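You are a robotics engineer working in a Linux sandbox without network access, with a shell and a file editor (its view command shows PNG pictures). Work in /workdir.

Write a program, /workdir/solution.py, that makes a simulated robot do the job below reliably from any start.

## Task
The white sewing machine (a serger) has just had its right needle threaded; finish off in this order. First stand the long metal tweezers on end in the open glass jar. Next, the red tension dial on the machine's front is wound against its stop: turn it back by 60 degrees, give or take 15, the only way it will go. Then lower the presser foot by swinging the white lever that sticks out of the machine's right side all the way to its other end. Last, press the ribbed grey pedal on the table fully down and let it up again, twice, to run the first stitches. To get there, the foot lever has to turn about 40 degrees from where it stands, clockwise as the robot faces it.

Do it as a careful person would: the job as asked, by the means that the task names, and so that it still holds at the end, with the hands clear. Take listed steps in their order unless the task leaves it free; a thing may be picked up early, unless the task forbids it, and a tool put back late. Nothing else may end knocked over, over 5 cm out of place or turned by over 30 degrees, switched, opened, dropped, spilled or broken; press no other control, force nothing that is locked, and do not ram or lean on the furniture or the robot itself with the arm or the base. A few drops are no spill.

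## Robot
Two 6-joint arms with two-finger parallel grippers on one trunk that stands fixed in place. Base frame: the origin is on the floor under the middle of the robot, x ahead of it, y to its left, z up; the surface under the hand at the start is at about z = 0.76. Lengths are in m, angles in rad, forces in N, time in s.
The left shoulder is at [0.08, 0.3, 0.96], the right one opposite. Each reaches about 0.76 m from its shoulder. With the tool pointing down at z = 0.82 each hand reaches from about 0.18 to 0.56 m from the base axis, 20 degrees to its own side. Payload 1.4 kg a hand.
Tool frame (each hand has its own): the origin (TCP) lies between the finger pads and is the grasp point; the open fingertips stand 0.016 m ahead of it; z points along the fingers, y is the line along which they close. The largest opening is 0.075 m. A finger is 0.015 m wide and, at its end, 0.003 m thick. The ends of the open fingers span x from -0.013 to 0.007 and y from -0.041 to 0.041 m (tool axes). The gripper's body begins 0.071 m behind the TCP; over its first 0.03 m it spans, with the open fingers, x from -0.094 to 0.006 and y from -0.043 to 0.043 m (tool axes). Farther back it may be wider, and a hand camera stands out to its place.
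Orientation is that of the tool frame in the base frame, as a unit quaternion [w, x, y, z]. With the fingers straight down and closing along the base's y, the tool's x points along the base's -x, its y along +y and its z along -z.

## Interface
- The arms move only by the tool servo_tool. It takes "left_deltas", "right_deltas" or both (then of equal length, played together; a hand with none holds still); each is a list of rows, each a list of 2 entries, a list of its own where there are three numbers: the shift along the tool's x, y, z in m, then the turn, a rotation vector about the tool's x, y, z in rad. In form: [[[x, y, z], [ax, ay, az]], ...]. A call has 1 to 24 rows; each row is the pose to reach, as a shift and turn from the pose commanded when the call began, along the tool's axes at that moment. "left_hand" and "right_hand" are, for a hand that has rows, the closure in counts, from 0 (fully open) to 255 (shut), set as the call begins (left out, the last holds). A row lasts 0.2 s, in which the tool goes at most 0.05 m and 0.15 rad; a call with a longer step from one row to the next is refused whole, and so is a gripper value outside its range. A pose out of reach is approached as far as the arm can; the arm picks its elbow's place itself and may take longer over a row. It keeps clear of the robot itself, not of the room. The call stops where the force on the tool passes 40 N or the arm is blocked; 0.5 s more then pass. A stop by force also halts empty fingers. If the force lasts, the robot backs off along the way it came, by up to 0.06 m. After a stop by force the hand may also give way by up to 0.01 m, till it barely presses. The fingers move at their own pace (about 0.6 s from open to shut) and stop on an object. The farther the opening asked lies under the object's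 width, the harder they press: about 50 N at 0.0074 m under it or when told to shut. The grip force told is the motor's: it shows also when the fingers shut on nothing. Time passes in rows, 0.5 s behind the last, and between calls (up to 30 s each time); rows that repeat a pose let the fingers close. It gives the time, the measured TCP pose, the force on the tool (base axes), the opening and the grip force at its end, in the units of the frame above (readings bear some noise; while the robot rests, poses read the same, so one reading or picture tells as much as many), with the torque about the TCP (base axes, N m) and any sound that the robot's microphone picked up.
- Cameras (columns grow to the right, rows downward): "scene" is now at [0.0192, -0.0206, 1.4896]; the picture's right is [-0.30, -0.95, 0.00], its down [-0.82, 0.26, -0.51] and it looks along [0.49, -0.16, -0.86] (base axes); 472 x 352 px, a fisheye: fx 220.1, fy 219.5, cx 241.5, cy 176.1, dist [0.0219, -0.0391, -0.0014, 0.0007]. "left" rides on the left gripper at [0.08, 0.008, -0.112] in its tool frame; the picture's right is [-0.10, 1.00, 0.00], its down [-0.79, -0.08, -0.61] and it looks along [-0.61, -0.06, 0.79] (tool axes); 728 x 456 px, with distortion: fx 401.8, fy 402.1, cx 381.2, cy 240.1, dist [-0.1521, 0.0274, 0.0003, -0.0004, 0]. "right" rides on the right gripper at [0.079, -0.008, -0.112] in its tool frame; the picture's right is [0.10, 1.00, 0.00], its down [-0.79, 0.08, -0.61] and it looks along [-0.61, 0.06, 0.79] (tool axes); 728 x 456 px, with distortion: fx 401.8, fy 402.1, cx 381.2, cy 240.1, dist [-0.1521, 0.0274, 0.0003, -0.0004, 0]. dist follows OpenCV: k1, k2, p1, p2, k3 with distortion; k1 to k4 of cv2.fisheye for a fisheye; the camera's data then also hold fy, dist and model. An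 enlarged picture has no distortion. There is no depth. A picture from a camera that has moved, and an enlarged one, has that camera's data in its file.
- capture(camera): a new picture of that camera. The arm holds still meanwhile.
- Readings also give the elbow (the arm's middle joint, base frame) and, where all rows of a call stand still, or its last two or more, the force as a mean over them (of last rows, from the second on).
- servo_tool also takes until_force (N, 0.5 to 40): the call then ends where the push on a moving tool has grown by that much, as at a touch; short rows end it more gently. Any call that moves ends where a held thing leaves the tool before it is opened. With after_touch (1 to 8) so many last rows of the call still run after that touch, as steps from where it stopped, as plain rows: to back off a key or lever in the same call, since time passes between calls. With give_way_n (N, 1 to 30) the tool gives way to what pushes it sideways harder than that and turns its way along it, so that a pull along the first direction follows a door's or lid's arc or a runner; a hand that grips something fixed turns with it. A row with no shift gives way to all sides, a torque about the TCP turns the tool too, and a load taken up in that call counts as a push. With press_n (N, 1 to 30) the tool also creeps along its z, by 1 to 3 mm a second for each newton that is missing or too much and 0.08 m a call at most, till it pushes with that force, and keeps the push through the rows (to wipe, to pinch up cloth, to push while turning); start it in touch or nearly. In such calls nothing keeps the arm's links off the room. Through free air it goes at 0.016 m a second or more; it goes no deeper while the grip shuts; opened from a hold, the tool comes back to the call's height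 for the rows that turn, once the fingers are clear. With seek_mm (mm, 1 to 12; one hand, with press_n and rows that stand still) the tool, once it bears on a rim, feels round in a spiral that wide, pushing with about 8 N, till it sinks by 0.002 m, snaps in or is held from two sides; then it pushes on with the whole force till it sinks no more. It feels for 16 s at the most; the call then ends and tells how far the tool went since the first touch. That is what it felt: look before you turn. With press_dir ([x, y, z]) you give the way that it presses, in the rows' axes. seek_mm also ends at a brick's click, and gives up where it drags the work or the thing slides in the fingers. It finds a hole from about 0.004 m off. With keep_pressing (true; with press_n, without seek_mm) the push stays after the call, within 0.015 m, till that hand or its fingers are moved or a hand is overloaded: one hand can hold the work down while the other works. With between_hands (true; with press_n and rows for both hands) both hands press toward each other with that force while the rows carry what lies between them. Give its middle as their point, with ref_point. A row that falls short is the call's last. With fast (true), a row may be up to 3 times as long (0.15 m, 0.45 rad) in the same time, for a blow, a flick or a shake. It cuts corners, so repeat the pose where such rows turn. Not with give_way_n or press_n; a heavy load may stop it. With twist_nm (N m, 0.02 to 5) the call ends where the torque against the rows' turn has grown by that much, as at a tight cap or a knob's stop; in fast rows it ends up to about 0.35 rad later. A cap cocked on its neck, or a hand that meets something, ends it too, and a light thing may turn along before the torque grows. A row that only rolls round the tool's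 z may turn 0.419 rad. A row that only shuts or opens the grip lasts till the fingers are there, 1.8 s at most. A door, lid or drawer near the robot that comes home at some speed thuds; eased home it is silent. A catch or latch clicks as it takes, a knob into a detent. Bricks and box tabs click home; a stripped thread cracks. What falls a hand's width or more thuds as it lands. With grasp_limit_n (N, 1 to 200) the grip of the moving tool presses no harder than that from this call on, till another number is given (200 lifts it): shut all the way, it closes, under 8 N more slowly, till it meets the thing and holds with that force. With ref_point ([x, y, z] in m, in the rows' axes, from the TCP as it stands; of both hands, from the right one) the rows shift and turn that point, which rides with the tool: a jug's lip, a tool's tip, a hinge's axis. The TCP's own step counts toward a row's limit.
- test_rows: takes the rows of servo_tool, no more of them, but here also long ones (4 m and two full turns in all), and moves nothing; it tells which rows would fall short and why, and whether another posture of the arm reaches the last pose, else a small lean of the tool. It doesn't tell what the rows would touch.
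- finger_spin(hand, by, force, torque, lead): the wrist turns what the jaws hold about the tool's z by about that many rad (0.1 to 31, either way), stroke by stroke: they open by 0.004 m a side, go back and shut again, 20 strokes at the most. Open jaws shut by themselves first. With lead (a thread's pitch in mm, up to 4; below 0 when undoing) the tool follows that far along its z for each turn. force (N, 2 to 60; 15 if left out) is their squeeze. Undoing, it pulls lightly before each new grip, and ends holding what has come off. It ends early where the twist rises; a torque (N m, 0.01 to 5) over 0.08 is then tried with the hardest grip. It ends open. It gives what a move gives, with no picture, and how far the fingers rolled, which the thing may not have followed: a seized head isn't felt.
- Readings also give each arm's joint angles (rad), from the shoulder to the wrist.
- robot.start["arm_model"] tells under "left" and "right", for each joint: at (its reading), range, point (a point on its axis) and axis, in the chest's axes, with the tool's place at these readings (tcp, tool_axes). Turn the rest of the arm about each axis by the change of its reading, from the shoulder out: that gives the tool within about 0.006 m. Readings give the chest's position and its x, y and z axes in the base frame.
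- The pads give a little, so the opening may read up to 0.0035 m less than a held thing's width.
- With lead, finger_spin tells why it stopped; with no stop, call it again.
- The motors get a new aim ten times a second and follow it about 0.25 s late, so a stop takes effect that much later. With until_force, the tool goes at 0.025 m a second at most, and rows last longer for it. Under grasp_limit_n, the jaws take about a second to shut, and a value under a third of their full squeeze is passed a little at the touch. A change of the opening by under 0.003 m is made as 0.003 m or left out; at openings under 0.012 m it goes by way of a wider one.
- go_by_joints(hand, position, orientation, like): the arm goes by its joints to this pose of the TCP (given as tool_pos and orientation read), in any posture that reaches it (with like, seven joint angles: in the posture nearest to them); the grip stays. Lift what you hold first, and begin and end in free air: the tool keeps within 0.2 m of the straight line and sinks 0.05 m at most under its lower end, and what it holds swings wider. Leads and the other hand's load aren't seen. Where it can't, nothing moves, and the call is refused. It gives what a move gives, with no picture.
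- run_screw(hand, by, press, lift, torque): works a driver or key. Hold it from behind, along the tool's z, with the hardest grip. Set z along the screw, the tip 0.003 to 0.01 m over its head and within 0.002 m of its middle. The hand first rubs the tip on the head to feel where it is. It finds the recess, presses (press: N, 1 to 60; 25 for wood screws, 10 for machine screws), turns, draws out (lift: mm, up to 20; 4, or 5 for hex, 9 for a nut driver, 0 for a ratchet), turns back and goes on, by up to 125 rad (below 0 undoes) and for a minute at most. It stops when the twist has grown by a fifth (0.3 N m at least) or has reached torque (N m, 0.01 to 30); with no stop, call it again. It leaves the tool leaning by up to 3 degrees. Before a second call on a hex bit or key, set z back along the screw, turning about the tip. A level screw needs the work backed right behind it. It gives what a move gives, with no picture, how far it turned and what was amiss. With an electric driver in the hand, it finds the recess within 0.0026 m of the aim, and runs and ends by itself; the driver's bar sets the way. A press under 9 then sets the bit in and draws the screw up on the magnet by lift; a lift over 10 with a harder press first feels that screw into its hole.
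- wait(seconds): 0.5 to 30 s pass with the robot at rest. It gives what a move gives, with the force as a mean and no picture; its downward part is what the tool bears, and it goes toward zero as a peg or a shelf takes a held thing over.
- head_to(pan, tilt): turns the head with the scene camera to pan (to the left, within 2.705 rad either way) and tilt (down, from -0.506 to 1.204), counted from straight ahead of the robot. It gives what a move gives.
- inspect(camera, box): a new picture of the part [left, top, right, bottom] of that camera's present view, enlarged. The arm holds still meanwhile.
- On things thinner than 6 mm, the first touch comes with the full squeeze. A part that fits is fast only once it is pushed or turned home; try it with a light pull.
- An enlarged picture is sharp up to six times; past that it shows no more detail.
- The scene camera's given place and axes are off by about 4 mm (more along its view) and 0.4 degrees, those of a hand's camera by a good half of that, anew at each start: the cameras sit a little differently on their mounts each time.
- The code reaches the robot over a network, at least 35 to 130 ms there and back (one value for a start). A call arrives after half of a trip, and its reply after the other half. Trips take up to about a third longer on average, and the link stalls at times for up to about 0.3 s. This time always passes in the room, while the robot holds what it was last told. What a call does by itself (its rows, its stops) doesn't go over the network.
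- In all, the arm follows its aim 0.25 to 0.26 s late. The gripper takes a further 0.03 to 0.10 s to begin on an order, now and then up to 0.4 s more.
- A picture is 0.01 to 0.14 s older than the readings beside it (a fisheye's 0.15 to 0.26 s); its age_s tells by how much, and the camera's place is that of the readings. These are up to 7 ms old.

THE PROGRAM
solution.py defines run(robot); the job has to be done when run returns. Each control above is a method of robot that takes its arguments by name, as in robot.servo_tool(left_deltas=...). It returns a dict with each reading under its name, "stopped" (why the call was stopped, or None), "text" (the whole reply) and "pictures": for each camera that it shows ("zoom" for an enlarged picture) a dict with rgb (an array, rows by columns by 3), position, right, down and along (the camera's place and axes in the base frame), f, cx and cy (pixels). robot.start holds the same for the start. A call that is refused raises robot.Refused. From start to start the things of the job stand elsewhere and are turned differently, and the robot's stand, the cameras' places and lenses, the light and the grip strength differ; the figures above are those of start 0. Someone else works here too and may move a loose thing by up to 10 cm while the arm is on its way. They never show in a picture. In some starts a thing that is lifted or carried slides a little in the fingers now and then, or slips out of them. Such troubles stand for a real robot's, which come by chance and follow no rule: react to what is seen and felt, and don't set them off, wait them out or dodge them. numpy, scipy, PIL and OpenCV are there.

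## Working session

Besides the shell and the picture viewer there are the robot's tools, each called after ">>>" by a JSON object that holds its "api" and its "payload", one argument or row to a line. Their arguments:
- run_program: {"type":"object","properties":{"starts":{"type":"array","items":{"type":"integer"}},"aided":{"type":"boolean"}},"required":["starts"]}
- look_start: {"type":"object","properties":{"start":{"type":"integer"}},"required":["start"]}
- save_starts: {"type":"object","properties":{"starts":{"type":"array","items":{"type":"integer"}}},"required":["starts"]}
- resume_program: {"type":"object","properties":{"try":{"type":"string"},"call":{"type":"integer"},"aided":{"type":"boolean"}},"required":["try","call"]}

Start 0 reads:
time: 0.0
left_tool_pos: [0.3936, 0.3007, 0.8917]
left_orientation: [-0.007, 0.004, 1.0, 0.003]
left_ft_force: [-1.0, 0.3, -0.6]
left_wrist_torque: [0.01, 0.01, -0.03]
left_finger_gap: 0.075
left_gripper_force: 0.0
left_joint angles: [0.002, 0.459, 0.0, 1.613, 1.084, 1.578, -0.005]
left_elbow: [0.197, 0.2999, 1.197]
right_tool_pos: [0.3993, -0.2998, 0.8859]
right_orientation: [0.006, -0.005, 1.0, -0.004]
right_ft_force: [0.2, 0.8, -0.3]
right_wrist_torque: [0.02, -0.02, -0.01]
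right_finger_gap: 0.075
right_gripper_force: 0.1
right_joint angles: [0.003, 0.463, 0.0, 1.627, 1.04, 1.576, -0.005]
right_elbow: [0.198, -0.2991, 1.196]
chest position: [0.0001, -0.0, 0.96]
chest axes: [[1.0, 0.0, 0.0], [0.0, 1.0, 0.0], [0.0, 0.0, 1.0]]
head pan, tilt: [-0.307, 1.031]
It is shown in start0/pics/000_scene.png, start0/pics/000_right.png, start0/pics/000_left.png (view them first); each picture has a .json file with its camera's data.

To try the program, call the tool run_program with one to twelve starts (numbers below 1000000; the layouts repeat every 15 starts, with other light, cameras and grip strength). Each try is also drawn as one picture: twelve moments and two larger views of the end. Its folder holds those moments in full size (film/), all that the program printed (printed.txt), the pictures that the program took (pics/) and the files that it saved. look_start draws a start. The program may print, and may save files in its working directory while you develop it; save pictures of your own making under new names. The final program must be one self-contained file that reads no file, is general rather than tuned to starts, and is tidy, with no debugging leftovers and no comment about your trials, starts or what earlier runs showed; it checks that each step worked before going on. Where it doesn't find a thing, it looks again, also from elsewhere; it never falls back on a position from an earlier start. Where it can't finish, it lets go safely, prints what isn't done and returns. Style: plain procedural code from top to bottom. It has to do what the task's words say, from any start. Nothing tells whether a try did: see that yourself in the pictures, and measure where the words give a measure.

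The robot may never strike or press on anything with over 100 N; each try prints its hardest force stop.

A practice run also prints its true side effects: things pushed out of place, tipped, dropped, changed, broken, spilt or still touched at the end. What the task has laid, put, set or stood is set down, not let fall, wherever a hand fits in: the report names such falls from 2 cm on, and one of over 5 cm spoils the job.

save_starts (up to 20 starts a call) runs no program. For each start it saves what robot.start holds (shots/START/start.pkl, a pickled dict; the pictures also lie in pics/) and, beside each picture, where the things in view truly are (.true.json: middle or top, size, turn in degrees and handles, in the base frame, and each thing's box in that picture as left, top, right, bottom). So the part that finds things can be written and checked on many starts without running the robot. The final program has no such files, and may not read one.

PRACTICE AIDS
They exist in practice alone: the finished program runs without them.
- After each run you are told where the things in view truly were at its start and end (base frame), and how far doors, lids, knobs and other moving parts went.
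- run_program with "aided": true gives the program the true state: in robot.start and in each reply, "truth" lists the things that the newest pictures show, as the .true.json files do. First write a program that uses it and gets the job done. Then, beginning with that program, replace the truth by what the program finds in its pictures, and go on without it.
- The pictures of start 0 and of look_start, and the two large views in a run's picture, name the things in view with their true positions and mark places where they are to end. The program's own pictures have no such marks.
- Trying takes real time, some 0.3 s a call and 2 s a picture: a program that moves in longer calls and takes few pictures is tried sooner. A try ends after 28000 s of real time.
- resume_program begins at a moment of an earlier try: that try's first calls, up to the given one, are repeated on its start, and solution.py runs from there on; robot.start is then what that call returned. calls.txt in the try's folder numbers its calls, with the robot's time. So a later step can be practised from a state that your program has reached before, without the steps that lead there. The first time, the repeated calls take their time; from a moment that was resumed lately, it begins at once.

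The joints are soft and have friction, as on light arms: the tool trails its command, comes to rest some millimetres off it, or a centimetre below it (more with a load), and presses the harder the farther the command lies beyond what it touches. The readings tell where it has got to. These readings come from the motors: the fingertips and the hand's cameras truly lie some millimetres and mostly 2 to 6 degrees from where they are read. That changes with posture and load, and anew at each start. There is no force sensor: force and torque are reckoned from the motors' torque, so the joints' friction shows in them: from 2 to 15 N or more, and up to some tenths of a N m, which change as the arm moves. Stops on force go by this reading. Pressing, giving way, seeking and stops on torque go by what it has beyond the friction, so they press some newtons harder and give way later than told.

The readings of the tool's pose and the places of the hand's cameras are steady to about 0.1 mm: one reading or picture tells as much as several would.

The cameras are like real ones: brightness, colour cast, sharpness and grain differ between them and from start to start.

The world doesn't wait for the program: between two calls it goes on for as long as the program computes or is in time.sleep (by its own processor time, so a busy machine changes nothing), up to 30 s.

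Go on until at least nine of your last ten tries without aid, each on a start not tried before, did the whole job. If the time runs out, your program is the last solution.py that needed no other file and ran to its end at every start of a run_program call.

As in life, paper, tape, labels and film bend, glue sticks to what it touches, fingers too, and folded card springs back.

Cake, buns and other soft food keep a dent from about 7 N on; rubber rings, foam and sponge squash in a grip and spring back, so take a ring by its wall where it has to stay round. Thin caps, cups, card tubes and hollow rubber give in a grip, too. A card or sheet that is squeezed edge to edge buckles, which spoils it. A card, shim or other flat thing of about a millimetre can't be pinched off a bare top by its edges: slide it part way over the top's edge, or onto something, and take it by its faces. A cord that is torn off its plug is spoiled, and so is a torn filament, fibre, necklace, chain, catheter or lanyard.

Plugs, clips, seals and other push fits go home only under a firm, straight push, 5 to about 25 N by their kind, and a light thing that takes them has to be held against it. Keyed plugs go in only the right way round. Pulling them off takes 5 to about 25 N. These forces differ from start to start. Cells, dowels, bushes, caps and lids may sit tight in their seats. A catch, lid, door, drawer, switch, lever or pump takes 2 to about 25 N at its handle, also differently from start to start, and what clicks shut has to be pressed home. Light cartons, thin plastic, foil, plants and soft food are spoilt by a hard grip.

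```bash
cd /workdir; ls -laR . | head -50; cat start0/pics/*.json; nproc; free -g; python3 -c "import cv2, scipy, numpy; print(cv2.__version__, scipy.__version__, numpy.__version__)"; pip list 2>/dev/null
```

```text
.:
total 16
drwxr-xr-x  4 agent agent 4096 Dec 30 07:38 .
drwxr-xr-x 22 root  root  4096 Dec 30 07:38 ..
drwxr-xr-x  2 agent agent 4096 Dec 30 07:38 pics
drwxr-xr-x  3 agent agent 4096 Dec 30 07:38 start0

./pics:
total 8
drwxr-xr-x 2 agent agent 4096 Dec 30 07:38 .
drwxr-xr-x 4 agent agent 4096 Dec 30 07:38 ..

./start0:
total 12
drwxr-xr-x 3 agent agent 4096 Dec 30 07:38 .
drwxr-xr-x 4 agent agent 4096 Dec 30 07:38 ..
drwxr-xr-x 2 agent agent 4096 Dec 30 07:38 pics

./start0/pics:
total 1012
drwxr-xr-x 2 agent agent   4096 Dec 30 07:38 .
drwxr-xr-x 3 agent agent   4096 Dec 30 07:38 ..
-rw-r--r-- 1 agent agent    276 Jan  1  1970 000_left.json
-rw-r--r-- 1 agent agent 391480 Jan  1  1970 000_left.png
-rw-r--r-- 1 agent agent    279 Jan  1  1970 000_right.json
-rw-r--r-- 1 agent agent 380856 Jan  1  1970 000_right.png
-rw-r--r-- 1 agent agent    274 Jan  1  1970 000_scene.json
-rw-r--r-- 1 agent agent 239256 Jan  1  1970 000_scene.png
{"position": [0.3161, 0.309, 1.0043], "right": [0.1048, 0.9945, 0.0057], "down": [0.7946, -0.0873, 0.6008], "along": [0.598, -0.0585, -0.7993], "f": 401.8, "cx": 381.2, "cy": 240.1, "fy": 402.1, "dist": [-0.1521, 0.0274, 0.0003, -0.0004, 0], "model": "radial", "age_s": 0.028}{"position": [0.3178, -0.3071, 0.9972], "right": [-0.1077, 0.9942, -0.0072], "down": [0.7786, 0.0888, 0.6213], "along": [0.6183, 0.0613, -0.7836], "f": 401.8, "cx": 381.2, "cy": 240.1, "fy": 402.1, "dist": [-0.1521, 0.0274, 0.0003, -0.0004, 0], "model": "radial", "age_s": 0.026}{"position": [0.0192, -0.0206, 1.4896], "right": [-0.302, -0.9533, 0.0], "down":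 [-0.8177, 0.259, -0.5141], "along": [0.4901, -0.1552, -0.8577], "f": 220.1, "cx": 241.5, "cy": 176.1, "fy": 219.5, "dist": [0.0219, -0.0391, -0.0014, 0.0007], "model": "fisheye", "age_s": 0.17}2
               total        used        free      shared  buff/cache   available
Mem:               3           0           3           0           0           3
Swap:              0           0           0
4.12.0 1.16.1 2.3.5
```

View /workdir/start0/pics/000_scene.png

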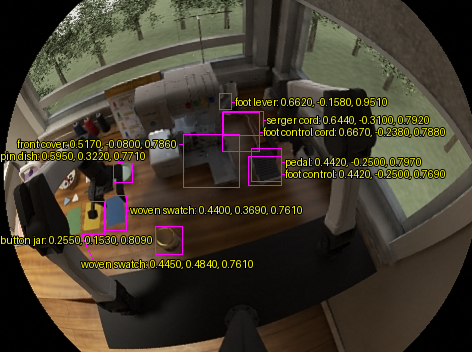

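View /workdir/start0/pics/000_right.png

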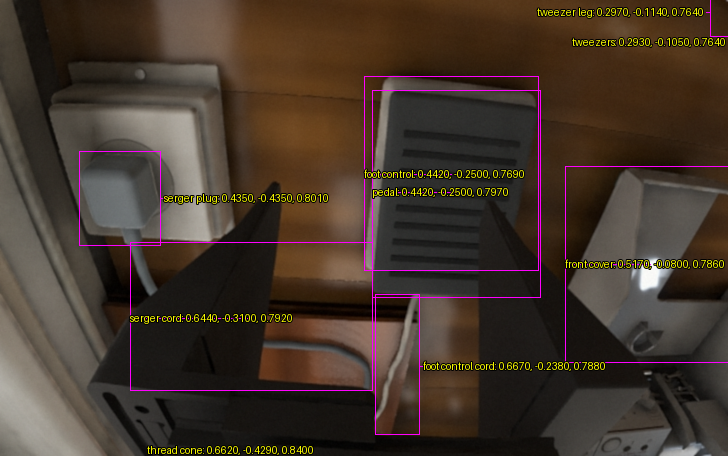

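View /workdir/start0/pics/000_left.png

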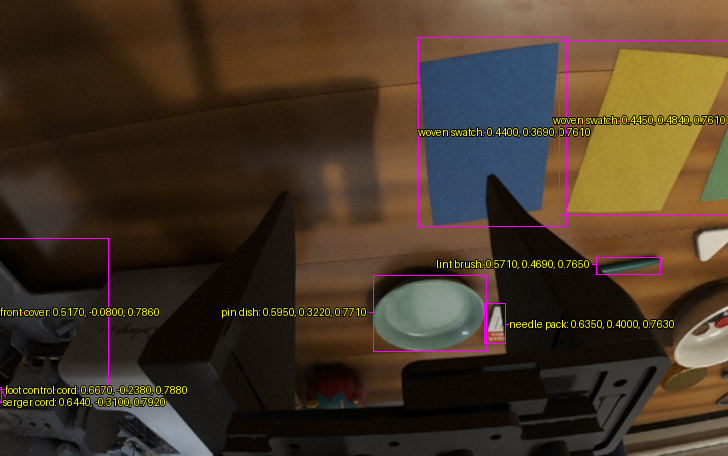

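>>> {"api": "save_starts", "payload": {
  "starts": [0,1,2,3,4,5,6,7,8,9,10,11,12,13,14]
}}

```text
shots/0: start.pkl, pics/000_scene.true.json, pics/000_right.true.json, pics/000_left.true.json
shots/1: start.pkl, pics/000_scene.true.json, pics/000_right.true.json, pics/000_left.true.json
shots/2: start.pkl, pics/000_scene.true.json, pics/000_right.true.json, pics/000_left.true.json
shots/3: start.pkl, pics/000_scene.true.json, pics/000_right.true.json, pics/000_left.true.json
shots/4: start.pkl, pics/000_scene.true.json, pics/000_right.true.json, pics/000_left.true.json
shots/5: start.pkl, pics/000_scene.true.json, pics/000_right.true.json, pics/000_left.true.json
shots/6: start.pkl, pics/000_scene.true.json, pics/000_right.true.json, pics/000_left.true.json
shots/7: start.pkl, pics/000_scene.true.json, pics/000_right.true.json, pics/000_left.true.json
shots/8: start.pkl, pics/000_scene.true.json, pics/000_right.true.json, pics/000_left.true.json
shots/9: start.pkl, pics/000_scene.true.json, pics/000_right.true.json, pics/000_left.true.json
shots/10: start.pkl, pics/000_scene.true.json, pics/000_right.true.json, pics/000_left.true.json
shots/11: start.pkl, pics/000_scene.true.json, pics/000_right.true.json, pics/000_left.true.json
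shots/12: start.pkl, pics/000_scene.true.json, pics/000_right.true.json, pics/000_left.true.json
shots/13: start.pkl, pics/000_scene.true.json, pics/000_right.true.json, pics/000_left.true.json
shots/14: start.pkl, pics/000_scene.true.json, pics/000_right.true.json, pics/000_left.true.json
```

>>> {"api": "look_start", "payload": {
  "start": 1
}}

```text
time: 0.0
left_tool_pos: [0.3977, 0.3021, 0.8859]
left_orientation: [0.003, 0.001, 1.0, 0.003]
left_ft_force: [0.1, 0.4, 0.5]
left_wrist_torque: [-0.02, 0.0, -0.02]
left_finger_gap: 0.075
left_gripper_force: 0.0
left_joint angles: [-0.003, 0.464, 0.0, 1.627, 1.045, 1.576, -0.005]
left_elbow: [0.198, 0.3001, 1.1958]
right_tool_pos: [0.3962, -0.2979, 0.8843]
right_orientation: [-0.002, -0.004, 1.0, 0.003]
right_ft_force: [-0.3, 0.8, 0.4]
right_wrist_torque: [-0.01, 0.02, 0.0]
right_finger_gap: 0.075
right_gripper_force: 0.1
right_joint angles: [0.003, 0.468, 0.0, 1.63, 1.047, 1.566, -0.005]
right_elbow: [0.199, -0.2991, 1.1961]
chest position: [0.0001, 0.0, 0.9599]
chest axes: [[1.0, 0.0, 0.0], [0.0, 1.0, 0.0], [0.0, 0.0, 1.0]]
head pan, tilt: [-0.773, 1.141]
pictures: runs/002_start1/pics/000_scene.png, runs/002_start1/pics/000_right.png, runs/002_start1/pics/000_left.png
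```

```bash
cd /workdir; ls -R shots/0 runs; cat shots/0/pics/000_scene.true.json; echo; cat shots/0/pics/000_right.true.json; echo; python3 -c "
import pickle
d=pickle.load(open('shots/0/start.pkl','rb'))
for k,v in d.items():
    if k=='pictures':
        for c,p in v.items(): print(c,{a:(b if a!='rgb' else b.shape) for a,b in p.items()})
    else: print(k,repr(v))
"
```

```text
runs:
002_start1

runs/002_start1:
pics

runs/002_start1/pics:
000_left.json
000_left.png
000_right.json
000_right.png
000_scene.json
000_scene.png

shots/0:
pics
start.pkl

shots/0/pics:
000_left.json
000_left.png
000_left.true.json
000_right.json
000_right.png
000_right.true.json
000_scene.json
000_scene.png
000_scene.true.json
{"time_s": 0.0, "things": [{"name": "tweezers", "centre": [0.293, -0.105, 0.764], "size": [0.15, 0.007, 0.008], "yaw": 79.0, "tilt": 0, "foot_top_z": [0.76, 0.768]}, {"name": "button jar", "centre": [0.255, 0.153, 0.809], "size": [0.072, 0.072, 0.098], "yaw": -68.0, "tilt": 0, "foot_top_z": [0.76, 0.858], "box": [155, 226, 182, 254]}, {"name": "foot lever", "centre": [0.662, -0.158, 0.951], "handles": [[0.663, -0.164, 0.964]], "moves": "turns", "axis": [-1.0, 0.0, 0.0], "pivot": [0.663, -0.135, 0.924], "now": 36.0, "shut_open": [-8.0, 36.0], "box": [219, 93, 231, 109]}, {"name": "pedal", "centre": [0.442, -0.25, 0.797], "moves": "turns", "axis": [0.0, 1.0, 0.0], "pivot": [0.38, -0.25, 0.778], "now": -0.0, "shut_open": [0.0, 12.0], "box": [251, 148, 281, 181]}, {"name": "foot control", "centre": [0.442, -0.25, 0.769], "size": [0.09, 0.135, 0.018], "yaw": -90.0, "tilt": 0, "foot_top_z": [0.76, 0.778], "box": [248, 156, 281, 185]}, {"name": "woven swatch", "centre": [0.44, 0.369, 0.761], "corners": [[0.505, 0.33, 0.761], [0.499, 0.414, 0.761], [0.374, 0.409, 0.761], [0.38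, 0.324, 0.761]], "top_z": 0.761, "own_corners": [[0.374, 0.409, 0.761], [0.38, 0.324, 0.761], [0.505, 0.33, 0.761], [0.499, 0.414, 0.761]], "lies_open": 1.0, "box": [105, 195, 126, 230]}, {"name": "serger plug", "centre": [0.435, -0.435, 0.801], "size": [0.032, 0.036, 0.045], "yaw": -90.0, "tilt": 0, "foot_top_z": [0.778, 0.823]}, {"name": "woven swatch", "centre": [0.445, 0.484, 0.761], "corners": [[0.51, 0.519, 0.761], [0.386, 0.533, 0.761], [0.379, 0.449, 0.761], [0.503, 0.435, 0.761]], "top_z": 0.761, "own_corners": [[0.386, 0.533, 0.761], [0.379, 0.449, 0.761], [0.503, 0.435, 0.761], [0.51, 0.519, 0.761]], "lies_open": 1.0, "box": [81, 201, 104, 234]}, {"name": "pin dish", "centre": [0.595, 0.322, 0.771], "size": [0.1, 0.098, 0.022], "yaw": -90.0, "tilt": 0, "foot_top_z": [0.76, 0.782], "box": [113, 163, 132, 182]}, {"name": "tweezer leg", "centre": [0.297, -0.114, 0.764], "moves": "turns", "axis": [0.0, 0.0, 1.0], "pivot": [0.283, -0.169, 0.764], "now": -0.0, "shut_open": [0.0, 5.0]}, {"name": "serger cord", "centre": [0.644, -0.31, 0.792], "corners": [[0.765, -0.191, 0.799], [0.764, -0.135, 0.813], [0.465, -0.435, 0.811], [0.514, -0.436, 0.806]], "top_z": 0.814, "box": [223, 111, 263, 135]}, {"name": "front cover", "centre": [0.517, -0.08, 0.786], "handles": [[0.411, -0.094, 0.79]], "moves": "turns", "axis": [0.0, -1.0, 0.0], "pivot": [0.596, -0.04, 0.794], "now": 90.0, "shut_open": [0.0, 90.0], "box": [183, 134, 239, 187]}, {"name": "lint brush", "centre": [0.571, 0.469, 0.765], "size": [0.133, 0.014, 0.009], "yaw": -85.0, "tilt": 0, "foot_top_z": [0.76, 0.769]}, {"name": "needle pack", "centre": [0.635, 0.4, 0.763], "size": [0.036, 0.056, 0.006], "yaw": -96.0, "tilt": 0, "foot_top_z": [0.76, 0.766]}, {"name": "foot control cord", "centre": [0.667, -0.238, 0.788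], "corners": [[0.738, -0.256, 0.784], [0.752, -0.135, 0.813], [0.511, -0.25, 0.771], [0.511, -0.25, 0.771]], "top_z": 0.813, "box": [222, 112, 259, 151]}, {"name": "thread cone", "centre": [0.662, -0.429, 0.84], "size": [0.06, 0.06, 0.116], "yaw": -20.0, "tilt": 0, "foot_top_z": [0.782, 0.898]}]}
{"time_s": 0.0, "things": [{"name": "tweezers", "centre": [0.293, -0.105, 0.764], "size": [0.15, 0.007, 0.008], "yaw": 79.0, "tilt": 0, "foot_top_z": [0.76, 0.768], "box": [743, -2, 766, 12]}, {"name": "button jar", "centre": [0.255, 0.153, 0.809], "size": [0.072, 0.072, 0.098], "yaw": -68.0, "tilt": 0, "foot_top_z": [0.76, 0.858]}, {"name": "foot lever", "centre": [0.662, -0.158, 0.951], "handles": [[0.663, -0.164, 0.964]], "moves": "turns", "axis": [-1.0, 0.0, 0.0], "pivot": [0.663, -0.135, 0.924], "now": 36.0, "shut_open": [-8.0, 36.0]}, {"name": "pedal", "centre": [0.442, -0.25, 0.797], "moves": "turns", "axis": [0.0, 1.0, 0.0], "pivot": [0.38, -0.25, 0.778], "now": -0.0, "shut_open": [0.0, 12.0], "box": [372, 90, 540, 297]}, {"name": "foot control", "centre": [0.442, -0.25, 0.769], "size": [0.09, 0.135, 0.018], "yaw": -90.0, "tilt": 0, "foot_top_z": [0.76, 0.778], "box": [364, 76, 538, 270]}, {"name": "woven swatch", "centre": [0.44, 0.369, 0.761], "corners": [[0.505, 0.33, 0.761], [0.499, 0.414, 0.761], [0.374, 0.409, 0.761], [0.38, 0.324, 0.761]], "top_z": 0.761, "own_corners": [[0.374, 0.409, 0.761], [0.38, 0.324, 0.761], [0.505, 0.33, 0.761], [0.499, 0.414, 0.761]], "lies_open": 1.0}, {"name": "serger plug", "centre": [0.435, -0.435, 0.801], "size": [0.032, 0.036, 0.045], "yaw": -90.0, "tilt": 0, "foot_top_z": [0.778, 0.823], "box": [79, 151, 160, 245]}, {"name": "woven swatch", "centre": [0.445, 0.484, 0.761], "corners": [[0.51, 0.519, 0.761], [0.386, 0.533, 0.761], [0.379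, 0.449, 0.761], [0.503, 0.435, 0.761]], "top_z": 0.761, "own_corners": [[0.386, 0.533, 0.761], [0.379, 0.449, 0.761], [0.503, 0.435, 0.761], [0.51, 0.519, 0.761]], "lies_open": 1.0}, {"name": "pin dish", "centre": [0.595, 0.322, 0.771], "size": [0.1, 0.098, 0.022], "yaw": -90.0, "tilt": 0, "foot_top_z": [0.76, 0.782]}, {"name": "tweezer leg", "centre": [0.297, -0.114, 0.764], "moves": "turns", "axis": [0.0, 0.0, 1.0], "pivot": [0.283, -0.169, 0.764], "now": -0.0, "shut_open": [0.0, 5.0], "box": [710, -7, 769, 36]}, {"name": "serger cord", "centre": [0.644, -0.31, 0.792], "corners": [[0.765, -0.191, 0.799], [0.764, -0.135, 0.813], [0.465, -0.435, 0.811], [0.514, -0.436, 0.806]], "top_z": 0.814, "box": [130, 242, 372, 390]}, {"name": "front cover", "centre": [0.517, -0.08, 0.786], "handles": [[0.411, -0.094, 0.79]], "moves": "turns", "axis": [0.0, -1.0, 0.0], "pivot": [0.596, -0.04, 0.794], "now": 90.0, "shut_open": [0.0, 90.0], "box": [565, 166, 736, 362]}, {"name": "lint brush", "centre": [0.571, 0.469, 0.765], "size": [0.133, 0.014, 0.009], "yaw": -85.0, "tilt": 0, "foot_top_z": [0.76, 0.769]}, {"name": "needle pack", "centre": [0.635, 0.4, 0.763], "size": [0.036, 0.056, 0.006], "yaw": -96.0, "tilt": 0, "foot_top_z": [0.76, 0.766]}, {"name": "foot control cord", "centre": [0.667, -0.238, 0.788], "corners": [[0.738, -0.256, 0.784], [0.752, -0.135, 0.813], [0.511, -0.25, 0.771], [0.511, -0.25, 0.771]], "top_z": 0.813, "box": [375, 294, 419, 434]}, {"name": "thread cone", "centre": [0.662, -0.429, 0.84], "size": [0.06, 0.06, 0.116], "yaw": -20.0, "tilt": 0, "foot_top_z": [0.782, 0.898], "box": [147, 476, 175, 504]}]}
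stopped None
text 'time: 0.0\nleft_tool_pos: [0.3936, 0.3007, 0.8917]\nleft_orientation: [-0.007, 0.004, 1.0, 0.003]\nleft_ft_force: [-1.0, 0.3, -0.6]\nleft_wrist_torque: [0.01, 0.01, -0.03]\nleft_finger_gap: 0.075\nleft_gripper_force: 0.0\nleft_joint angles: [0.002, 0.459, 0.0, 1.613, 1.084, 1.578, -0.005]\nleft_elbow: [0.197, 0.2999, 1.197]\nright_tool_pos: [0.3993, -0.2998, 0.8859]\nright_orientation: [0.006, -0.005, 1.0, -0.004]\nright_ft_force: [0.2, 0.8, -0.3]\nright_wrist_torque: [0.02, -0.02, -0.01]\nright_finger_gap: 0.075\nright_gripper_force: 0.1\nright_joint angles: [0.003, 0.463, 0.0, 1.627, 1.04, 1.576, -0.005]\nright_elbow: [0.198, -0.2991, 1.196]\nchest position: [0.0001, -0.0, 0.96]\nchest axes: [[1.0, 0.0, 0.0], [0.0, 1.0, 0.0], [0.0, 0.0, 1.0]]\nhead pan, tilt: [-0.307, 1.031]'
time 0.0
left_tool_pos [0.3936, 0.3007, 0.8917]
left_orientation [-0.007, 0.004, 1.0, 0.003]
left_ft_force [-1.0, 0.3, -0.6]
left_wrist_torque [0.01, 0.01, -0.03]
left_finger_gap 0.075
left_gripper_force 0.0
left_joint angles [0.002, 0.459, 0.0, 1.613, 1.084, 1.578, -0.005]
left_elbow [0.197, 0.2999, 1.197]
right_tool_pos [0.3993, -0.2998, 0.8859]
right_orientation [0.006, -0.005, 1.0, -0.004]
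right_ft_force [0.2, 0.8, -0.3]
right_wrist_torque [0.02, -0.02, -0.01]
right_finger_gap 0.075
right_gripper_force 0.1
right_joint angles [0.003, 0.463, 0.0, 1.627, 1.04, 1.576, -0.005]
right_elbow [0.198, -0.2991, 1.196]
chest position [0.0001, -0.0, 0.96]
chest axes [[1.0, 0.0, 0.0], [0.0, 1.0, 0.0], [0.0, 0.0, 1.0]]
head pan, tilt [-0.307, 1.031]
scene {'position': array([ 0.0192, -0.0206,  1.4896]), 'right': array([-0.302 , -0.9533,  0.    ]), 'down': array([-0.8177,  0.259 , -0.5141]), 'along': array([ 0.4901, -0.1552, -0.8577]), 'f': 220.1, 'cx': 241.5, 'cy': 176.1, 'fy': 219.5, 'dist': array([ 0.0219, -0.0391, -0.0014,  0.0007]), 'model': 'fisheye', 'age_s': 0.17, 'rgb': (352, 472, 3)}
right {'position': array([ 0.3178, -0.3071,  0.9972]), 'right': array([-0.1077,  0.9942, -0.0072]), 'down': array([0.7786, 0.0888, 0.6213]), 'along': array([ 0.6183,  0.0613, -0.7836]), 'f': 401.8, 'cx': 381.2, 'cy': 240.1, 'fy': 402.1, 'dist': array([-0.1521,  0.0274,  0.0003, -0.0004,  0.    ]), 'model': 'radial', 'age_s': 0.026, 'rgb': (456, 728, 3)}
left {'position': array([0.3161, 0.309 , 1.0043]), 'right': array([0.1048, 0.9945, 0.0057]), 'down': array([ 0.7946, -0.0873,  0.6008]), 'along': array([ 0.598 , -0.0585, -0.7993]), 'f': 401.8, 'cx': 381.2, 'cy': 240.1, 'fy': 402.1, 'dist': array([-0.1521,  0.0274,  0.0003, -0.0004,  0.    ]), 'model': 'radial', 'age_s': 0.028, 'rgb': (456, 728, 3)}
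arm_model {'left': {'at': [0.00192, 0.45972, 0.0, 1.61268, 1.08315, 1.57813, -0.00524], 'range': [[-2.58309, 3.01942], [-1.53589, 2.05949], [0.0, 0.0], [0.03491, 3.05433], [-1.53589, 1.53589], [0.03491, 3.10669], [-2.05949, 2.05949]], 'point': [[0.06, 0.3, -0.0409], [0.08, 0.2999, 0.0], [0.08, 0.2999, 0.0], [0.1971, 0.2997, 0.2366], [0.4408, 0.2992, 0.1714], [0.4793, 0.2992, 0.0968], [0.4393, 0.2995, 0.0621]], 'axis': [[0.0, 0.0, -1.0], [0.0019, 1.0, 0.0], [0.0, 0.0, 0.0], [0.0019, 1.0, 0.0], [0.0019, 1.0, 0.0], [0.9999, -0.0019, -0.014], [0.014, -0.0074, 0.9999]], 'slides': [False, False, False, False, False, False, False], 'tcp': [0.3935, 0.3008, -0.0683], 'tool_axes': [[-0.9999, 0.0072, 0.014], [0.0073, 0.9999, 0.0073], [-0.014, 0.0074, -0.9999]]}, 'right': {'at': [0.00436, 0.46321, 0.0, 1.62682, 1.03952, 1.5769, -0.00611], 'range': [[-2.58309, 3.01942], [-1.53589, 2.05949], [0.0, 0.0], [0.03491, 3.05433], [-1.53589, 1.53589], [0.03491, 3.10669], [-2.05949, 2.05949]], 'point': [[0.06, -0.3, -0.0409], [0.08, -0.2999, 0.0], [0.08, -0.2999, 0.0], [0.198, -0.2994, 0.2362], [0.4404, -0.2983, 0.1667], [0.4808, -0.2982, 0.0932], [0.4417, -0.2986, 0.0574]], 'axis': [[0.0, 0.0, 1.0], [-0.0043, 1.0, 0.0], [0.0, 0.0, 0.0], [-0.0043, 1.0, 0.0], [-0.0043, 1.0, 0.0], [-0.9999, -0.0043, -0.012], [0.012, -0.0061, -0.9999]], 'slides': [False, False, False, False, False, False, False], 'tcp': [0.3993, -0.2998, -0.0741], 'tool_axes': [[-0.9999, -0.0104, -0.0119], [-0.0103, 0.9999, -0.0062], [0.012, -0.0061, -0.9999]]}}
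```

View /workdir/runs/002_start1/pics/000_scene.png

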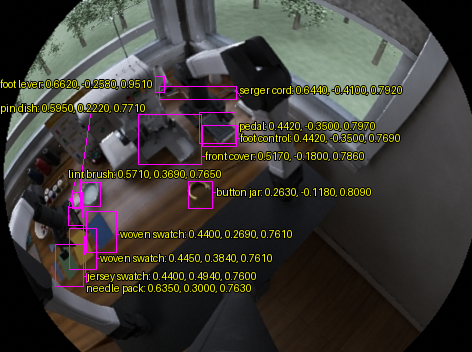

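```bash
cd /workdir; cat > /tmp/t.py <<'E'
import json,glob,collections,pickle
T=collections.defaultdict(list)
for s in range(15):
    d=json.load(open(f'shots/{s}/pics/000_scene.true.json'))
    for t in d['things']:
        t=dict(t); n=t.pop('name'); t.pop('own_corners',0);t.pop('corners',0)
        T[n].append((s,t))
    p=pickle.load(open(f'shots/{s}/start.pkl','rb'))
    print(s,p['head pan, tilt'],p['chest position'],p['pictures']['scene']['position'],p['pictures']['scene']['f'],p['pictures']['left']['f'],p['pictures']['scene']['rgb'].shape,p['pictures']['left']['rgb'].shape,p['left_tool_pos'])
for n in T:
    print('==',n,len(T[n]))
    if 'swatch' in n or 'cord' in n or n in('lint brush','needle pack','pin dish','serger plug','foot control'): continue
    for s,t in T[n]: print(s,' '.join(str(v) for v in t.values()))
E
python3 /tmp/t.py
python3 -c "
import cv2,numpy as np
for s in (0,1):
    im=cv2.imread(f'shots/{s}/pics/000_scene.png')
    cv2.imwrite(f'/tmp/s{s}.png',cv2.resize(im,None,fx=3,fy=3,interpolation=cv2.INTER_CUBIC))
"
```

```text
0 [-0.307, 1.031] [0.0001, -0.0, 0.96] [ 0.0192 -0.0206  1.4896] 220.1 401.8 (352, 472, 3) (456, 728, 3) [0.3936, 0.3007, 0.8917]
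1 [-0.773, 1.141] [0.0001, 0.0, 0.9599] [-0.0025 -0.0424  1.4825] 220.1 401.8 (352, 472, 3) (456, 728, 3) [0.3977, 0.3021, 0.8859]
2 [-0.709, 1.201] [-0.0002, -0.0001, 0.96] [-0.0032 -0.0367  1.479 ] 220.1 401.8 (352, 472, 3) (456, 728, 3) [0.3967, 0.3001, 0.8856]
3 [0.044, 0.702] [-0.0001, -0.0001, 0.96] [0.0398 0.0037 1.5153] 220.1 401.8 (352, 472, 3) (456, 728, 3) [0.3968, 0.2979, 0.8852]
4 [-0.853, 1.105] [-0.0002, -0.0001, 0.9599] [-0.0044 -0.0478  1.4847] 220.1 401.8 (352, 472, 3) (456, 728, 3) [0.3971, 0.3021, 0.8854]
5 [0.569, 1.091] [-0.0001, -0.0001, 0.9599] [0.0081 0.0346 1.4856] 220.1 401.8 (352, 472, 3) (456, 728, 3) [0.3063, 0.2999, 0.8851]
6 [-0.311, 0.812] [-0.0001, 0.0002, 0.9601] [ 0.0311 -0.0247  1.5061] 220.1 401.8 (352, 472, 3) (456, 728, 3) [0.3947, 0.3006, 0.8872]
7 [-0.595, 0.78] [0.0001, -0.0, 0.9601] [ 0.0223 -0.0462  1.5086] 220.1 401.8 (352, 472, 3) (456, 728, 3) [0.3997, 0.3025, 0.8859]
8 [-0.737, 1.201] [-0.0, -0.0, 0.9599] [-0.0042 -0.0379  1.479 ] 220.1 401.8 (352, 472, 3) (456, 728, 3) [0.3986, 0.2999, 0.8852]
9 [-0.117, 1.201] [-0.0, 0.0, 0.96] [ 0.01   -0.0067  1.479 ] 220.1 401.8 (352, 472, 3) (456, 728, 3) [0.3982, 0.2975, 0.8856]
10 [-0.679, 0.745] [0.0, 0.0001, 0.9601] [ 0.0194 -0.0527  1.5116] 220.1 401.8 (352, 472, 3) (456, 728, 3) [0.3935, 0.2977, 0.8902]
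11 [-0.761, 1.157] [0.0001, 0.0001, 0.9599] [-0.0029 -0.041   1.4814] 220.1 401.8 (352, 472, 3) (456, 728, 3) [0.3982, 0.3024, 0.8855]
12 [-0.545, 0.691] [-0.0002, 0.0, 0.9599] [ 0.0277 -0.0447  1.516 ] 220.1 401.8 (352, 472, 3) (456, 728, 3) [0.3972, 0.2985, 0.8843]
13 [0.44, 0.789] [-0.0001, 0.0, 0.9599] [0.0282 0.0349 1.5078] 220.1 401.8 (352, 472, 3) (456, 728, 3) [0.3977, 0.3033, 0.8851]
14 [0.049, 0.942] [-0.0001, -0.0, 0.9598] [0.0278 0.0036 1.4959] 220.1 401.8 (352, 472, 3) (456, 728, 3) [0.397, 0.2998, 0.8857]
== tweezers 10
0 [0.293, -0.105, 0.764] [0.15, 0.007, 0.008] 79.0 0 [0.76, 0.768]
3 [0.22, -0.293, 0.764] [0.15, 0.007, 0.008] -153.0 0 [0.76, 0.768] [313, 290, 343, 323]
5 [0.224, -0.035, 0.764] [0.15, 0.007, 0.008] 115.0 0 [0.76, 0.768]
6 [0.348, -0.201, 0.764] [0.15, 0.007, 0.008] 37.0 0 [0.76, 0.768]
7 [0.269, -0.26, 0.764] [0.15, 0.007, 0.008] 133.0 0 [0.76, 0.768]
9 [0.302, -0.257, 0.764] [0.15, 0.007, 0.008] -126.0 0 [0.76, 0.768]
10 [0.255, -0.492, 0.764] [0.15, 0.007, 0.008] -123.0 0 [0.76, 0.768]
11 [0.419, -0.196, 0.764] [0.15, 0.007, 0.008] 29.0 0 [0.76, 0.768]
13 [0.42, 0.02, 0.764] [0.15, 0.007, 0.008] 45.0 0 [0.76, 0.768]
14 [0.421, -0.192, 0.764] [0.15, 0.007, 0.008] 69.0 0 [0.76, 0.768]
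== button jar 15
0 [0.255, 0.153, 0.809] [0.072, 0.072, 0.098] -68.0 0 [0.76, 0.858] [155, 226, 182, 254]
1 [0.263, -0.118, 0.809] [0.072, 0.072, 0.098] 39.0 0 [0.76, 0.858] [188, 181, 212, 208]
2 [0.256, -0.054, 0.809] [0.072, 0.072, 0.098] -169.0 0 [0.76, 0.858] [180, 179, 206, 205]
3 [0.283, 0.026, 0.809] [0.072, 0.072, 0.098] 112.0 0 [0.76, 0.858] [227, 280, 249, 307]
4 [0.267, -0.251, 0.809] [0.072, 0.072, 0.098] -171.0 0 [0.76, 0.858] [210, 167, 231, 193]
5 [0.315, 0.172, 0.809] [0.072, 0.072, 0.098] -115.0 0 [0.76, 0.858] [244, 169, 267, 197]
6 [0.311, 0.059, 0.809] [0.072, 0.072, 0.098] 40.0 0 [0.76, 0.858] [179, 254, 205, 280]
7 [0.245, -0.032, 0.809] [0.072, 0.072, 0.098] 2.0 0 [0.76, 0.858] [184, 283, 211, 310]
8 [0.35, -0.09, 0.809] [0.072, 0.072, 0.098] 61.0 0 [0.76, 0.858] [171, 156, 197, 183]
9 [0.353, -0.055, 0.809] [0.072, 0.072, 0.098] -30.0 0 [0.76, 0.858] [232, 139, 254, 168]
10 [0.416, -0.25, 0.809] [0.072, 0.072, 0.098] -31.0 0 [0.76, 0.858] [206, 223, 227, 251]
11 [0.425, -0.034, 0.809] [0.072, 0.072, 0.098] -81.0 0 [0.76, 0.858] [144, 159, 169, 186]
12 [0.349, -0.081, 0.809] [0.072, 0.072, 0.098] -129.0 0 [0.76, 0.858] [188, 270, 214, 298]
13 [0.245, 0.196, 0.809] [0.072, 0.072, 0.098] 107.0 0 [0.76, 0.858] [216, 253, 239, 280]
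14 [0.282, -0.102, 0.809] [0.072, 0.072, 0.098] -73.0 0 [0.76, 0.858] [266, 223, 290, 252]
== foot lever 13
0 [0.662, -0.158, 0.951] [[0.663, -0.164, 0.964]] turns [-1.0, 0.0, 0.0] [0.663, -0.135, 0.924] 36.0 [-8.0, 36.0] [219, 93, 231, 109]
1 [0.662, -0.258, 0.951] [[0.663, -0.264, 0.964]] turns [-1.0, 0.0, 0.0] [0.663, -0.235, 0.924] 36.0 [-8.0, 36.0] [155, 76, 164, 92]
2 [0.762, -0.258, 0.951] [[0.763, -0.264, 0.964]] turns [-1.0, 0.0, 0.0] [0.763, -0.235, 0.924] 36.0 [-8.0, 36.0] [155, 49, 164, 64]
3 [0.712, -0.158, 0.951] [[0.713, -0.164, 0.964]] turns [-1.0, 0.0, 0.0] [0.713, -0.135, 0.924] 36.0 [-8.0, 36.0] [283, 169, 294, 181]
4 [0.357, -0.651, 0.951] [[0.353, -0.655, 0.964]] turns [-0.71, 0.71, 0.0] [0.373, -0.635, 0.924] 36.0 [-8.0, 36.0] [270, 74, 280, 84]
5 [0.58, 0.357, 0.951] [[0.584, 0.353, 0.964]] turns [-0.71, -0.71, 0.0] [0.564, 0.373, 0.924] 36.0 [-8.0, 36.0] [249, 80, 258, 90]
7 [0.662, -0.208, 0.951] [[0.663, -0.214, 0.964]] turns [-1.0, 0.0, 0.0] [0.663, -0.185, 0.924] 36.0 [-8.0, 36.0] [180, 159, 189, 175]
8 [0.662, -0.158, 0.951] [[0.663, -0.164, 0.964]] turns [-1.0, 0.0, 0.0] [0.663, -0.135, 0.924] 36.0 [-8.0, 36.0] [139, 77, 150, 95]
9 [0.662, -0.158, 0.951] [[0.663, -0.164, 0.964]] turns [-1.0, 0.0, 0.0] [0.663, -0.135, 0.924] 36.0 [-8.0, 36.0] [255, 53, 268, 66]
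10 [0.498, -0.721, 0.951] [[0.494, -0.726, 0.964]] turns [-0.71, 0.71, 0.0] [0.515, -0.705, 0.924] 36.0 [-8.0, 36.0] [286, 143, 298, 154]
11 [0.762, -0.258, 0.951] [[0.763, -0.264, 0.964]] turns [-1.0, 0.0, 0.0] [0.763, -0.235, 0.924] 36.0 [-8.0, 36.0] [145, 61, 155, 76]
12 [0.712, -0.258, 0.951] [[0.713, -0.264, 0.964]] turns [-1.0, 0.0, 0.0] [0.713, -0.235, 0.924] 36.0 [-8.0, 36.0] [197, 167, 204, 180]
14 [0.762, -0.208, 0.951] [[0.763, -0.214, 0.964]] turns [-1.0, 0.0, 0.0] [0.763, -0.185, 0.924] 36.0 [-8.0, 36.0] [295, 107, 308, 119]
== pedal 15
0 [0.442, -0.25, 0.797] turns [0.0, 1.0, 0.0] [0.38, -0.25, 0.778] -0.0 [0.0, 12.0] [251, 148, 281, 181]
1 [0.442, -0.35, 0.797] turns [0.0, 1.0, 0.0] [0.38, -0.35, 0.778] -0.0 [0.0, 12.0] [199, 112, 235, 143]
2 [0.542, -0.35, 0.797] turns [0.0, 1.0, 0.0] [0.48, -0.35, 0.778] -0.0 [0.0, 12.0] [203, 97, 229, 112]
3 [0.492, -0.25, 0.797] turns [0.0, 1.0, 0.0] [0.43, -0.25, 0.778] -0.0 [0.0, 12.0] [298, 229, 325, 260]
4 [0.136, -0.56, 0.797] turns [0.71, 0.71, 0.0] [0.092, -0.516, 0.778] -0.0 [0.0, 12.0] [287, 133, 313, 163]
5 [0.489, 0.136, 0.797] turns [-0.71, 0.71, 0.0] [0.445, 0.092, 0.778] -0.0 [0.0, 12.0] [273, 138, 302, 171]
6 [0.542, -0.35, 0.797] turns [0.0, 1.0, 0.0] [0.48, -0.35, 0.778] -0.0 [0.0, 12.0] [271, 191, 292, 205]
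7 [0.442, -0.3, 0.797] turns [0.0, 1.0, 0.0] [0.38, -0.3, 0.778] -0.0 [0.0, 12.0] [218, 203, 252, 237]
8 [0.442, -0.25, 0.797] turns [0.0, 1.0, 0.0] [0.38, -0.25, 0.778] -0.0 [0.0, 12.0] [187, 111, 223, 146]
9 [0.442, -0.25, 0.797] turns [0.0, 1.0, 0.0] [0.38, -0.25, 0.778] -0.0 [0.0, 12.0] [278, 113, 305, 146]
10 [0.277, -0.631, 0.797] turns [0.71, 0.71, 0.0] [0.233, -0.587, 0.778] -0.0 [0.0, 12.0] [300, 198, 322, 225]
11 [0.542, -0.35, 0.797] turns [0.0, 1.0, 0.0] [0.48, -0.35, 0.778] -0.0 [0.0, 12.0] [194, 105, 221, 123]
12 [0.492, -0.35, 0.797] turns [0.0, 1.0, 0.0] [0.43, -0.35, 0.778] -0.0 [0.0, 12.0] [232, 218, 264, 242]
13 [0.525, 0.171, 0.797] turns [-0.71, 0.71, 0.0] [0.481, 0.127, 0.778] -0.0 [0.0, 12.0] [251, 195, 281, 227]
14 [0.542, -0.3, 0.797] turns [0.0, 1.0, 0.0] [0.48, -0.3, 0.778] -0.0 [0.0, 12.0] [310, 164, 333, 193]
== foot control 15
== woven swatch 25
== serger plug 13
== pin dish 13
== tweezer leg 10
0 [0.297, -0.114, 0.764] turns [0.0, 0.0, 1.0] [0.283, -0.169, 0.764] -0.0 [0.0, 5.0]
3 [0.224, -0.284, 0.764] turns [0.0, 0.0, 1.0] [0.277, -0.261, 0.764] -0.0 [0.0, 5.0] [313, 291, 340, 323]
5 [0.233, -0.039, 0.764] turns [0.0, 0.0, 1.0] [0.254, -0.092, 0.764] -0.0 [0.0, 5.0]
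6 [0.345, -0.21, 0.764] turns [0.0, 0.0, 1.0] [0.297, -0.242, 0.764] -0.0 [0.0, 5.0]
7 [0.278, -0.262, 0.764] turns [0.0, 0.0, 1.0] [0.315, -0.306, 0.764] -0.0 [0.0, 5.0]
9 [0.302, -0.247, 0.764] turns [0.0, 0.0, 1.0] [0.338, -0.203, 0.764] -0.0 [0.0, 5.0] [281, 156, 318, 177]
10 [0.254, -0.483, 0.764] turns [0.0, 0.0, 1.0] [0.288, -0.437, 0.764] -0.0 [0.0, 5.0]
11 [0.415, -0.205, 0.764] turns [0.0, 0.0, 1.0] [0.364, -0.23, 0.764] -0.0 [0.0, 5.0]
13 [0.419, 0.01, 0.764] turns [0.0, 0.0, 1.0] [0.376, -0.028, 0.764] -0.0 [0.0, 5.0]
14 [0.424, -0.201, 0.764] turns [0.0, 0.0, 1.0] [0.4, -0.254, 0.764] -0.0 [0.0, 5.0]
== serger cord 10
== front cover 15
0 [0.517, -0.08, 0.786] [[0.411, -0.094, 0.79]] turns [0.0, -1.0, 0.0] [0.596, -0.04, 0.794] 90.0 [0.0, 90.0] [183, 134, 239, 187]
1 [0.517, -0.18, 0.786] [[0.411, -0.194, 0.79]] turns [0.0, -1.0, 0.0] [0.596, -0.14, 0.794] 90.0 [0.0, 90.0] [138, 114, 201, 164]
2 [0.617, -0.18, 0.786] [[0.511, -0.194, 0.79]] turns [0.0, -1.0, 0.0] [0.696, -0.14, 0.794] 90.0 [0.0, 90.0] [135, 85, 195, 132]
3 [0.567, -0.08, 0.786] [[0.461, -0.094, 0.79]] turns [0.0, -1.0, 0.0] [0.646, -0.04, 0.794] 90.0 [0.0, 90.0] [236, 206, 285, 253]
4 [0.309, -0.493, 0.786] [[0.224, -0.428, 0.79]] turns [-0.71, -0.71, 0.0] [0.393, -0.52, 0.794] 90.0 [0.0, 90.0] [223, 121, 256, 159]
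5 [0.422, 0.309, 0.786] [[0.357, 0.224, 0.79]] turns [0.71, -0.71, 0.0] [0.449, 0.393, 0.794] 90.0 [0.0, 90.0] [204, 120, 260, 172]
6 [0.617, -0.18, 0.786] [[0.511, -0.194, 0.79]] turns [0.0, -1.0, 0.0] [0.696, -0.14, 0.794] 90.0 [0.0, 90.0] [202, 167, 255, 211]
7 [0.517, -0.13, 0.786] [[0.411, -0.144, 0.79]] turns [0.0, -1.0, 0.0] [0.596, -0.09, 0.794] 90.0 [0.0, 90.0] [151, 199, 213, 253]
8 [0.517, -0.08, 0.786] [[0.411, -0.094, 0.79]] turns [0.0, -1.0, 0.0] [0.596, -0.04, 0.794] 90.0 [0.0, 90.0] [125, 115, 186, 169]
9 [0.517, -0.08, 0.786] [[0.411, -0.094, 0.79]] turns [0.0, -1.0, 0.0] [0.596, -0.04, 0.794] 90.0 [0.0, 90.0] [210, 93, 264, 143]
10 [0.45, -0.564, 0.786] [[0.365, -0.498, 0.79]] turns [-0.71, -0.71, 0.0] [0.534, -0.591, 0.794] 90.0 [0.0, 90.0] [243, 177, 285, 217]
11 [0.617, -0.18, 0.786] [[0.511, -0.194, 0.79]] turns [0.0, -1.0, 0.0] [0.696, -0.14, 0.794] 90.0 [0.0, 90.0] [129, 96, 189, 143]
12 [0.567, -0.18, 0.786] [[0.461, -0.194, 0.79]] turns [0.0, -1.0, 0.0] [0.646, -0.14, 0.794] 90.0 [0.0, 90.0] [166, 206, 226, 255]
13 [0.458, 0.344, 0.786] [[0.392, 0.259, 0.79]] turns [0.71, -0.71, 0.0] [0.485, 0.428, 0.794] 90.0 [0.0, 90.0] [185, 194, 242, 234]
14 [0.617, -0.13, 0.786] [[0.511, -0.144, 0.79]] turns [0.0, -1.0, 0.0] [0.696, -0.09, 0.794] 90.0 [0.0, 90.0] [249, 143, 295, 187]
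== lint brush 9
== needle pack 15
== foot control cord 6
== thread cone 7
0 [0.662, -0.429, 0.84] [0.06, 0.06, 0.116] -20.0 0 [0.782, 0.898]
8 [0.662, -0.429, 0.84] [0.06, 0.06, 0.116] -20.0 0 [0.782, 0.898]
9 [0.662, -0.429, 0.84] [0.06, 0.06, 0.116] -20.0 0 [0.782, 0.898]
10 [0.306, -0.912, 0.84] [0.06, 0.06, 0.116] -65.0 0 [0.782, 0.898]
10 [0.398, -0.946, 0.84] [0.062, 0.062, 0.116] -135.0 0 [0.782, 0.898]
13 [0.806, 0.2, 0.84] [0.06, 0.06, 0.116] 25.0 0 [0.782, 0.898] [275, 147, 288, 170]
13 [0.795, 0.463, 0.849] [0.056, 0.056, 0.116] 75.0 0 [0.791, 0.907] [226, 133, 235, 140]
== jersey swatch 8
== tailors chalk 2
1 [0.553, 0.485, 0.763] [0.041, 0.038, 0.007] -90.0 0 [0.76, 0.767]
12 [0.603, 0.485, 0.763] [0.041, 0.038, 0.007] -90.0 0 [0.76, 0.767]
== differential feed dial 1
1 [0.666, -0.239, 0.815] [[0.666, -0.24, 0.815]] turns [0.0, 1.0, 0.0] [0.666, -0.232, 0.815] 0.0 [-60.0, 60.0]
== fabric offcut 6
2 [0.545, 0.572, 0.761] 0.763 1.0 [48, 222, 58, 243]
2 [0.544, 0.611, 0.761] 0.763 1.0 [45, 226, 53, 248]
6 [0.545, 0.572, 0.761] 0.763 1.0 [73, 230, 83, 251]
6 [0.544, 0.611, 0.761] 0.763 1.0 [65, 230, 79, 253]
11 [0.545, 0.572, 0.761] 0.763 1.0 [45, 237, 56, 258]
12 [0.495, 0.572, 0.761] 0.763 1.0 [47, 290, 66, 320]
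== threading lever 6
2 [0.696, -0.15, 0.823] [[0.693, -0.158, 0.812]] turns [-1.0, 0.0, 0.0] [0.697, -0.147, 0.826] -0.0 [0.0, 80.0]
6 [0.696, -0.15, 0.823] [[0.693, -0.158, 0.812]] turns [-1.0, 0.0, 0.0] [0.697, -0.147, 0.826] -0.0 [0.0, 80.0]
7 [0.596, -0.1, 0.823] [[0.593, -0.108, 0.812]] turns [-1.0, 0.0, 0.0] [0.597, -0.097, 0.826] -0.0 [0.0, 80.0]
11 [0.696, -0.15, 0.823] [[0.693, -0.158, 0.812]] turns [-1.0, 0.0, 0.0] [0.697, -0.147, 0.826] -0.0 [0.0, 80.0]
12 [0.646, -0.15, 0.823] [[0.643, -0.158, 0.812]] turns [-1.0, 0.0, 0.0] [0.647, -0.147, 0.826] -0.0 [0.0, 80.0]
13 [0.492, 0.421, 0.823] [[0.496, 0.414, 0.812]] turns [-0.71, -0.71, 0.0] [0.491, 0.424, 0.826] -0.0 [0.0, 80.0]
== looper air button 4
3 [0.664, -0.085, 0.86] slides [0.22, 0.0, -0.98] -0.0 [0.0, 0.002]
8 [0.614, -0.085, 0.86] slides [0.22, 0.0, -0.98] -0.0 [0.0, 0.002]
11 [0.714, -0.185, 0.86] slides [0.22, 0.0, -0.98] -0.0 [0.0, 0.002]
14 [0.714, -0.135, 0.86] slides [0.22, 0.0, -0.98] -0.0 [0.0, 0.002]
== feed dog 2
4 [0.484, -0.463, 0.869] slides [0.71, -0.71, 0.0] 0.0 [-0.003, 0.003]
5 [0.392, 0.484, 0.869] slides [0.71, 0.71, 0.0] 0.0 [-0.003, 0.003]
== needle bar 2
4 [0.483, -0.466, 0.927] slides [0.0, 0.0, -1.0] 0.0 [0.0, 0.025]
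5 [0.395, 0.483, 0.927] slides [0.0, 0.0, -1.0] 0.0 [0.0, 0.025]
== presser foot 2
4 [0.497, -0.477, 0.892] slides [0.0, 0.0, 1.0] 0.005 [-0.001, 0.005]
5 [0.406, 0.497, 0.892] slides [0.0, 0.0, 1.0] 0.005 [-0.001, 0.005]
== white thread tail 2
4 [0.543, -0.486, 0.872] 0.883
5 [0.415, 0.543, 0.872] 0.883
== serger 4
4 [0.455, -0.599, 1.005] [0.432, 0.359, 0.489] -135.0 0 [0.76, 1.249] [183, -3, 310, 141]
5 [0.529, 0.455, 1.005] [0.432, 0.359, 0.489] -45.0 0 [0.76, 1.249] [154, -3, 272, 161]
10 [0.596, -0.67, 1.005] [0.432, 0.359, 0.489] -135.0 0 [0.76, 1.249] [216, 70, 320, 197]
13 [0.564, 0.49, 1.005] [0.432, 0.359, 0.489] -45.0 0 [0.76, 1.249] [142, 65, 229, 225]
== pin cushion 1
4 [0.658, -0.423, 0.783] [0.07, 0.066, 0.045] -135.0 0 [0.76, 0.805]
== laminated threading chart 1
4 [0.726, -0.502, 0.896] [0.216, 0.069, 0.272] -135.0 0 [0.76, 1.032] [150, 43, 208, 103]
== red tension dial 1
8 [0.591, -0.022, 1.026] [[0.589, -0.022, 1.026]] turns [1.0, 0.0, 0.0] [0.598, -0.022, 1.026] -60.0 [-60.0, 60.0] [108, 100, 115, 108]
== cherry board 2
10 [0.311, -0.86, 0.782] [0.18, 0.12] -135.0 [302, 159, 325, 197]
13 [0.754, 0.205, 0.782] [0.18, 0.12] -45.0 [236, 146, 303, 195]
== handwheel 1
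10 [0.557, -0.762, 0.875] [[0.556, -0.762, 0.875]] turns [-0.71, -0.71, 0.0] [0.557, -0.761, 0.875] 0.0 [0.0, 360.0]
== looper fine-tuning knob 1
13 [0.519, 0.469, 0.878] [[0.516, 0.466, 0.878]] turns [0.71, 0.71, 0.0] [0.525, 0.475, 0.878] -0.0 [-90.0, 50.0]
== stitch length dial 1
13 [0.604, 0.409, 0.89] [[0.604, 0.409, 0.89]] turns [-0.71, 0.71, 0.0] [0.604, 0.41, 0.89] 0.0 [-60.0, 60.0]
```

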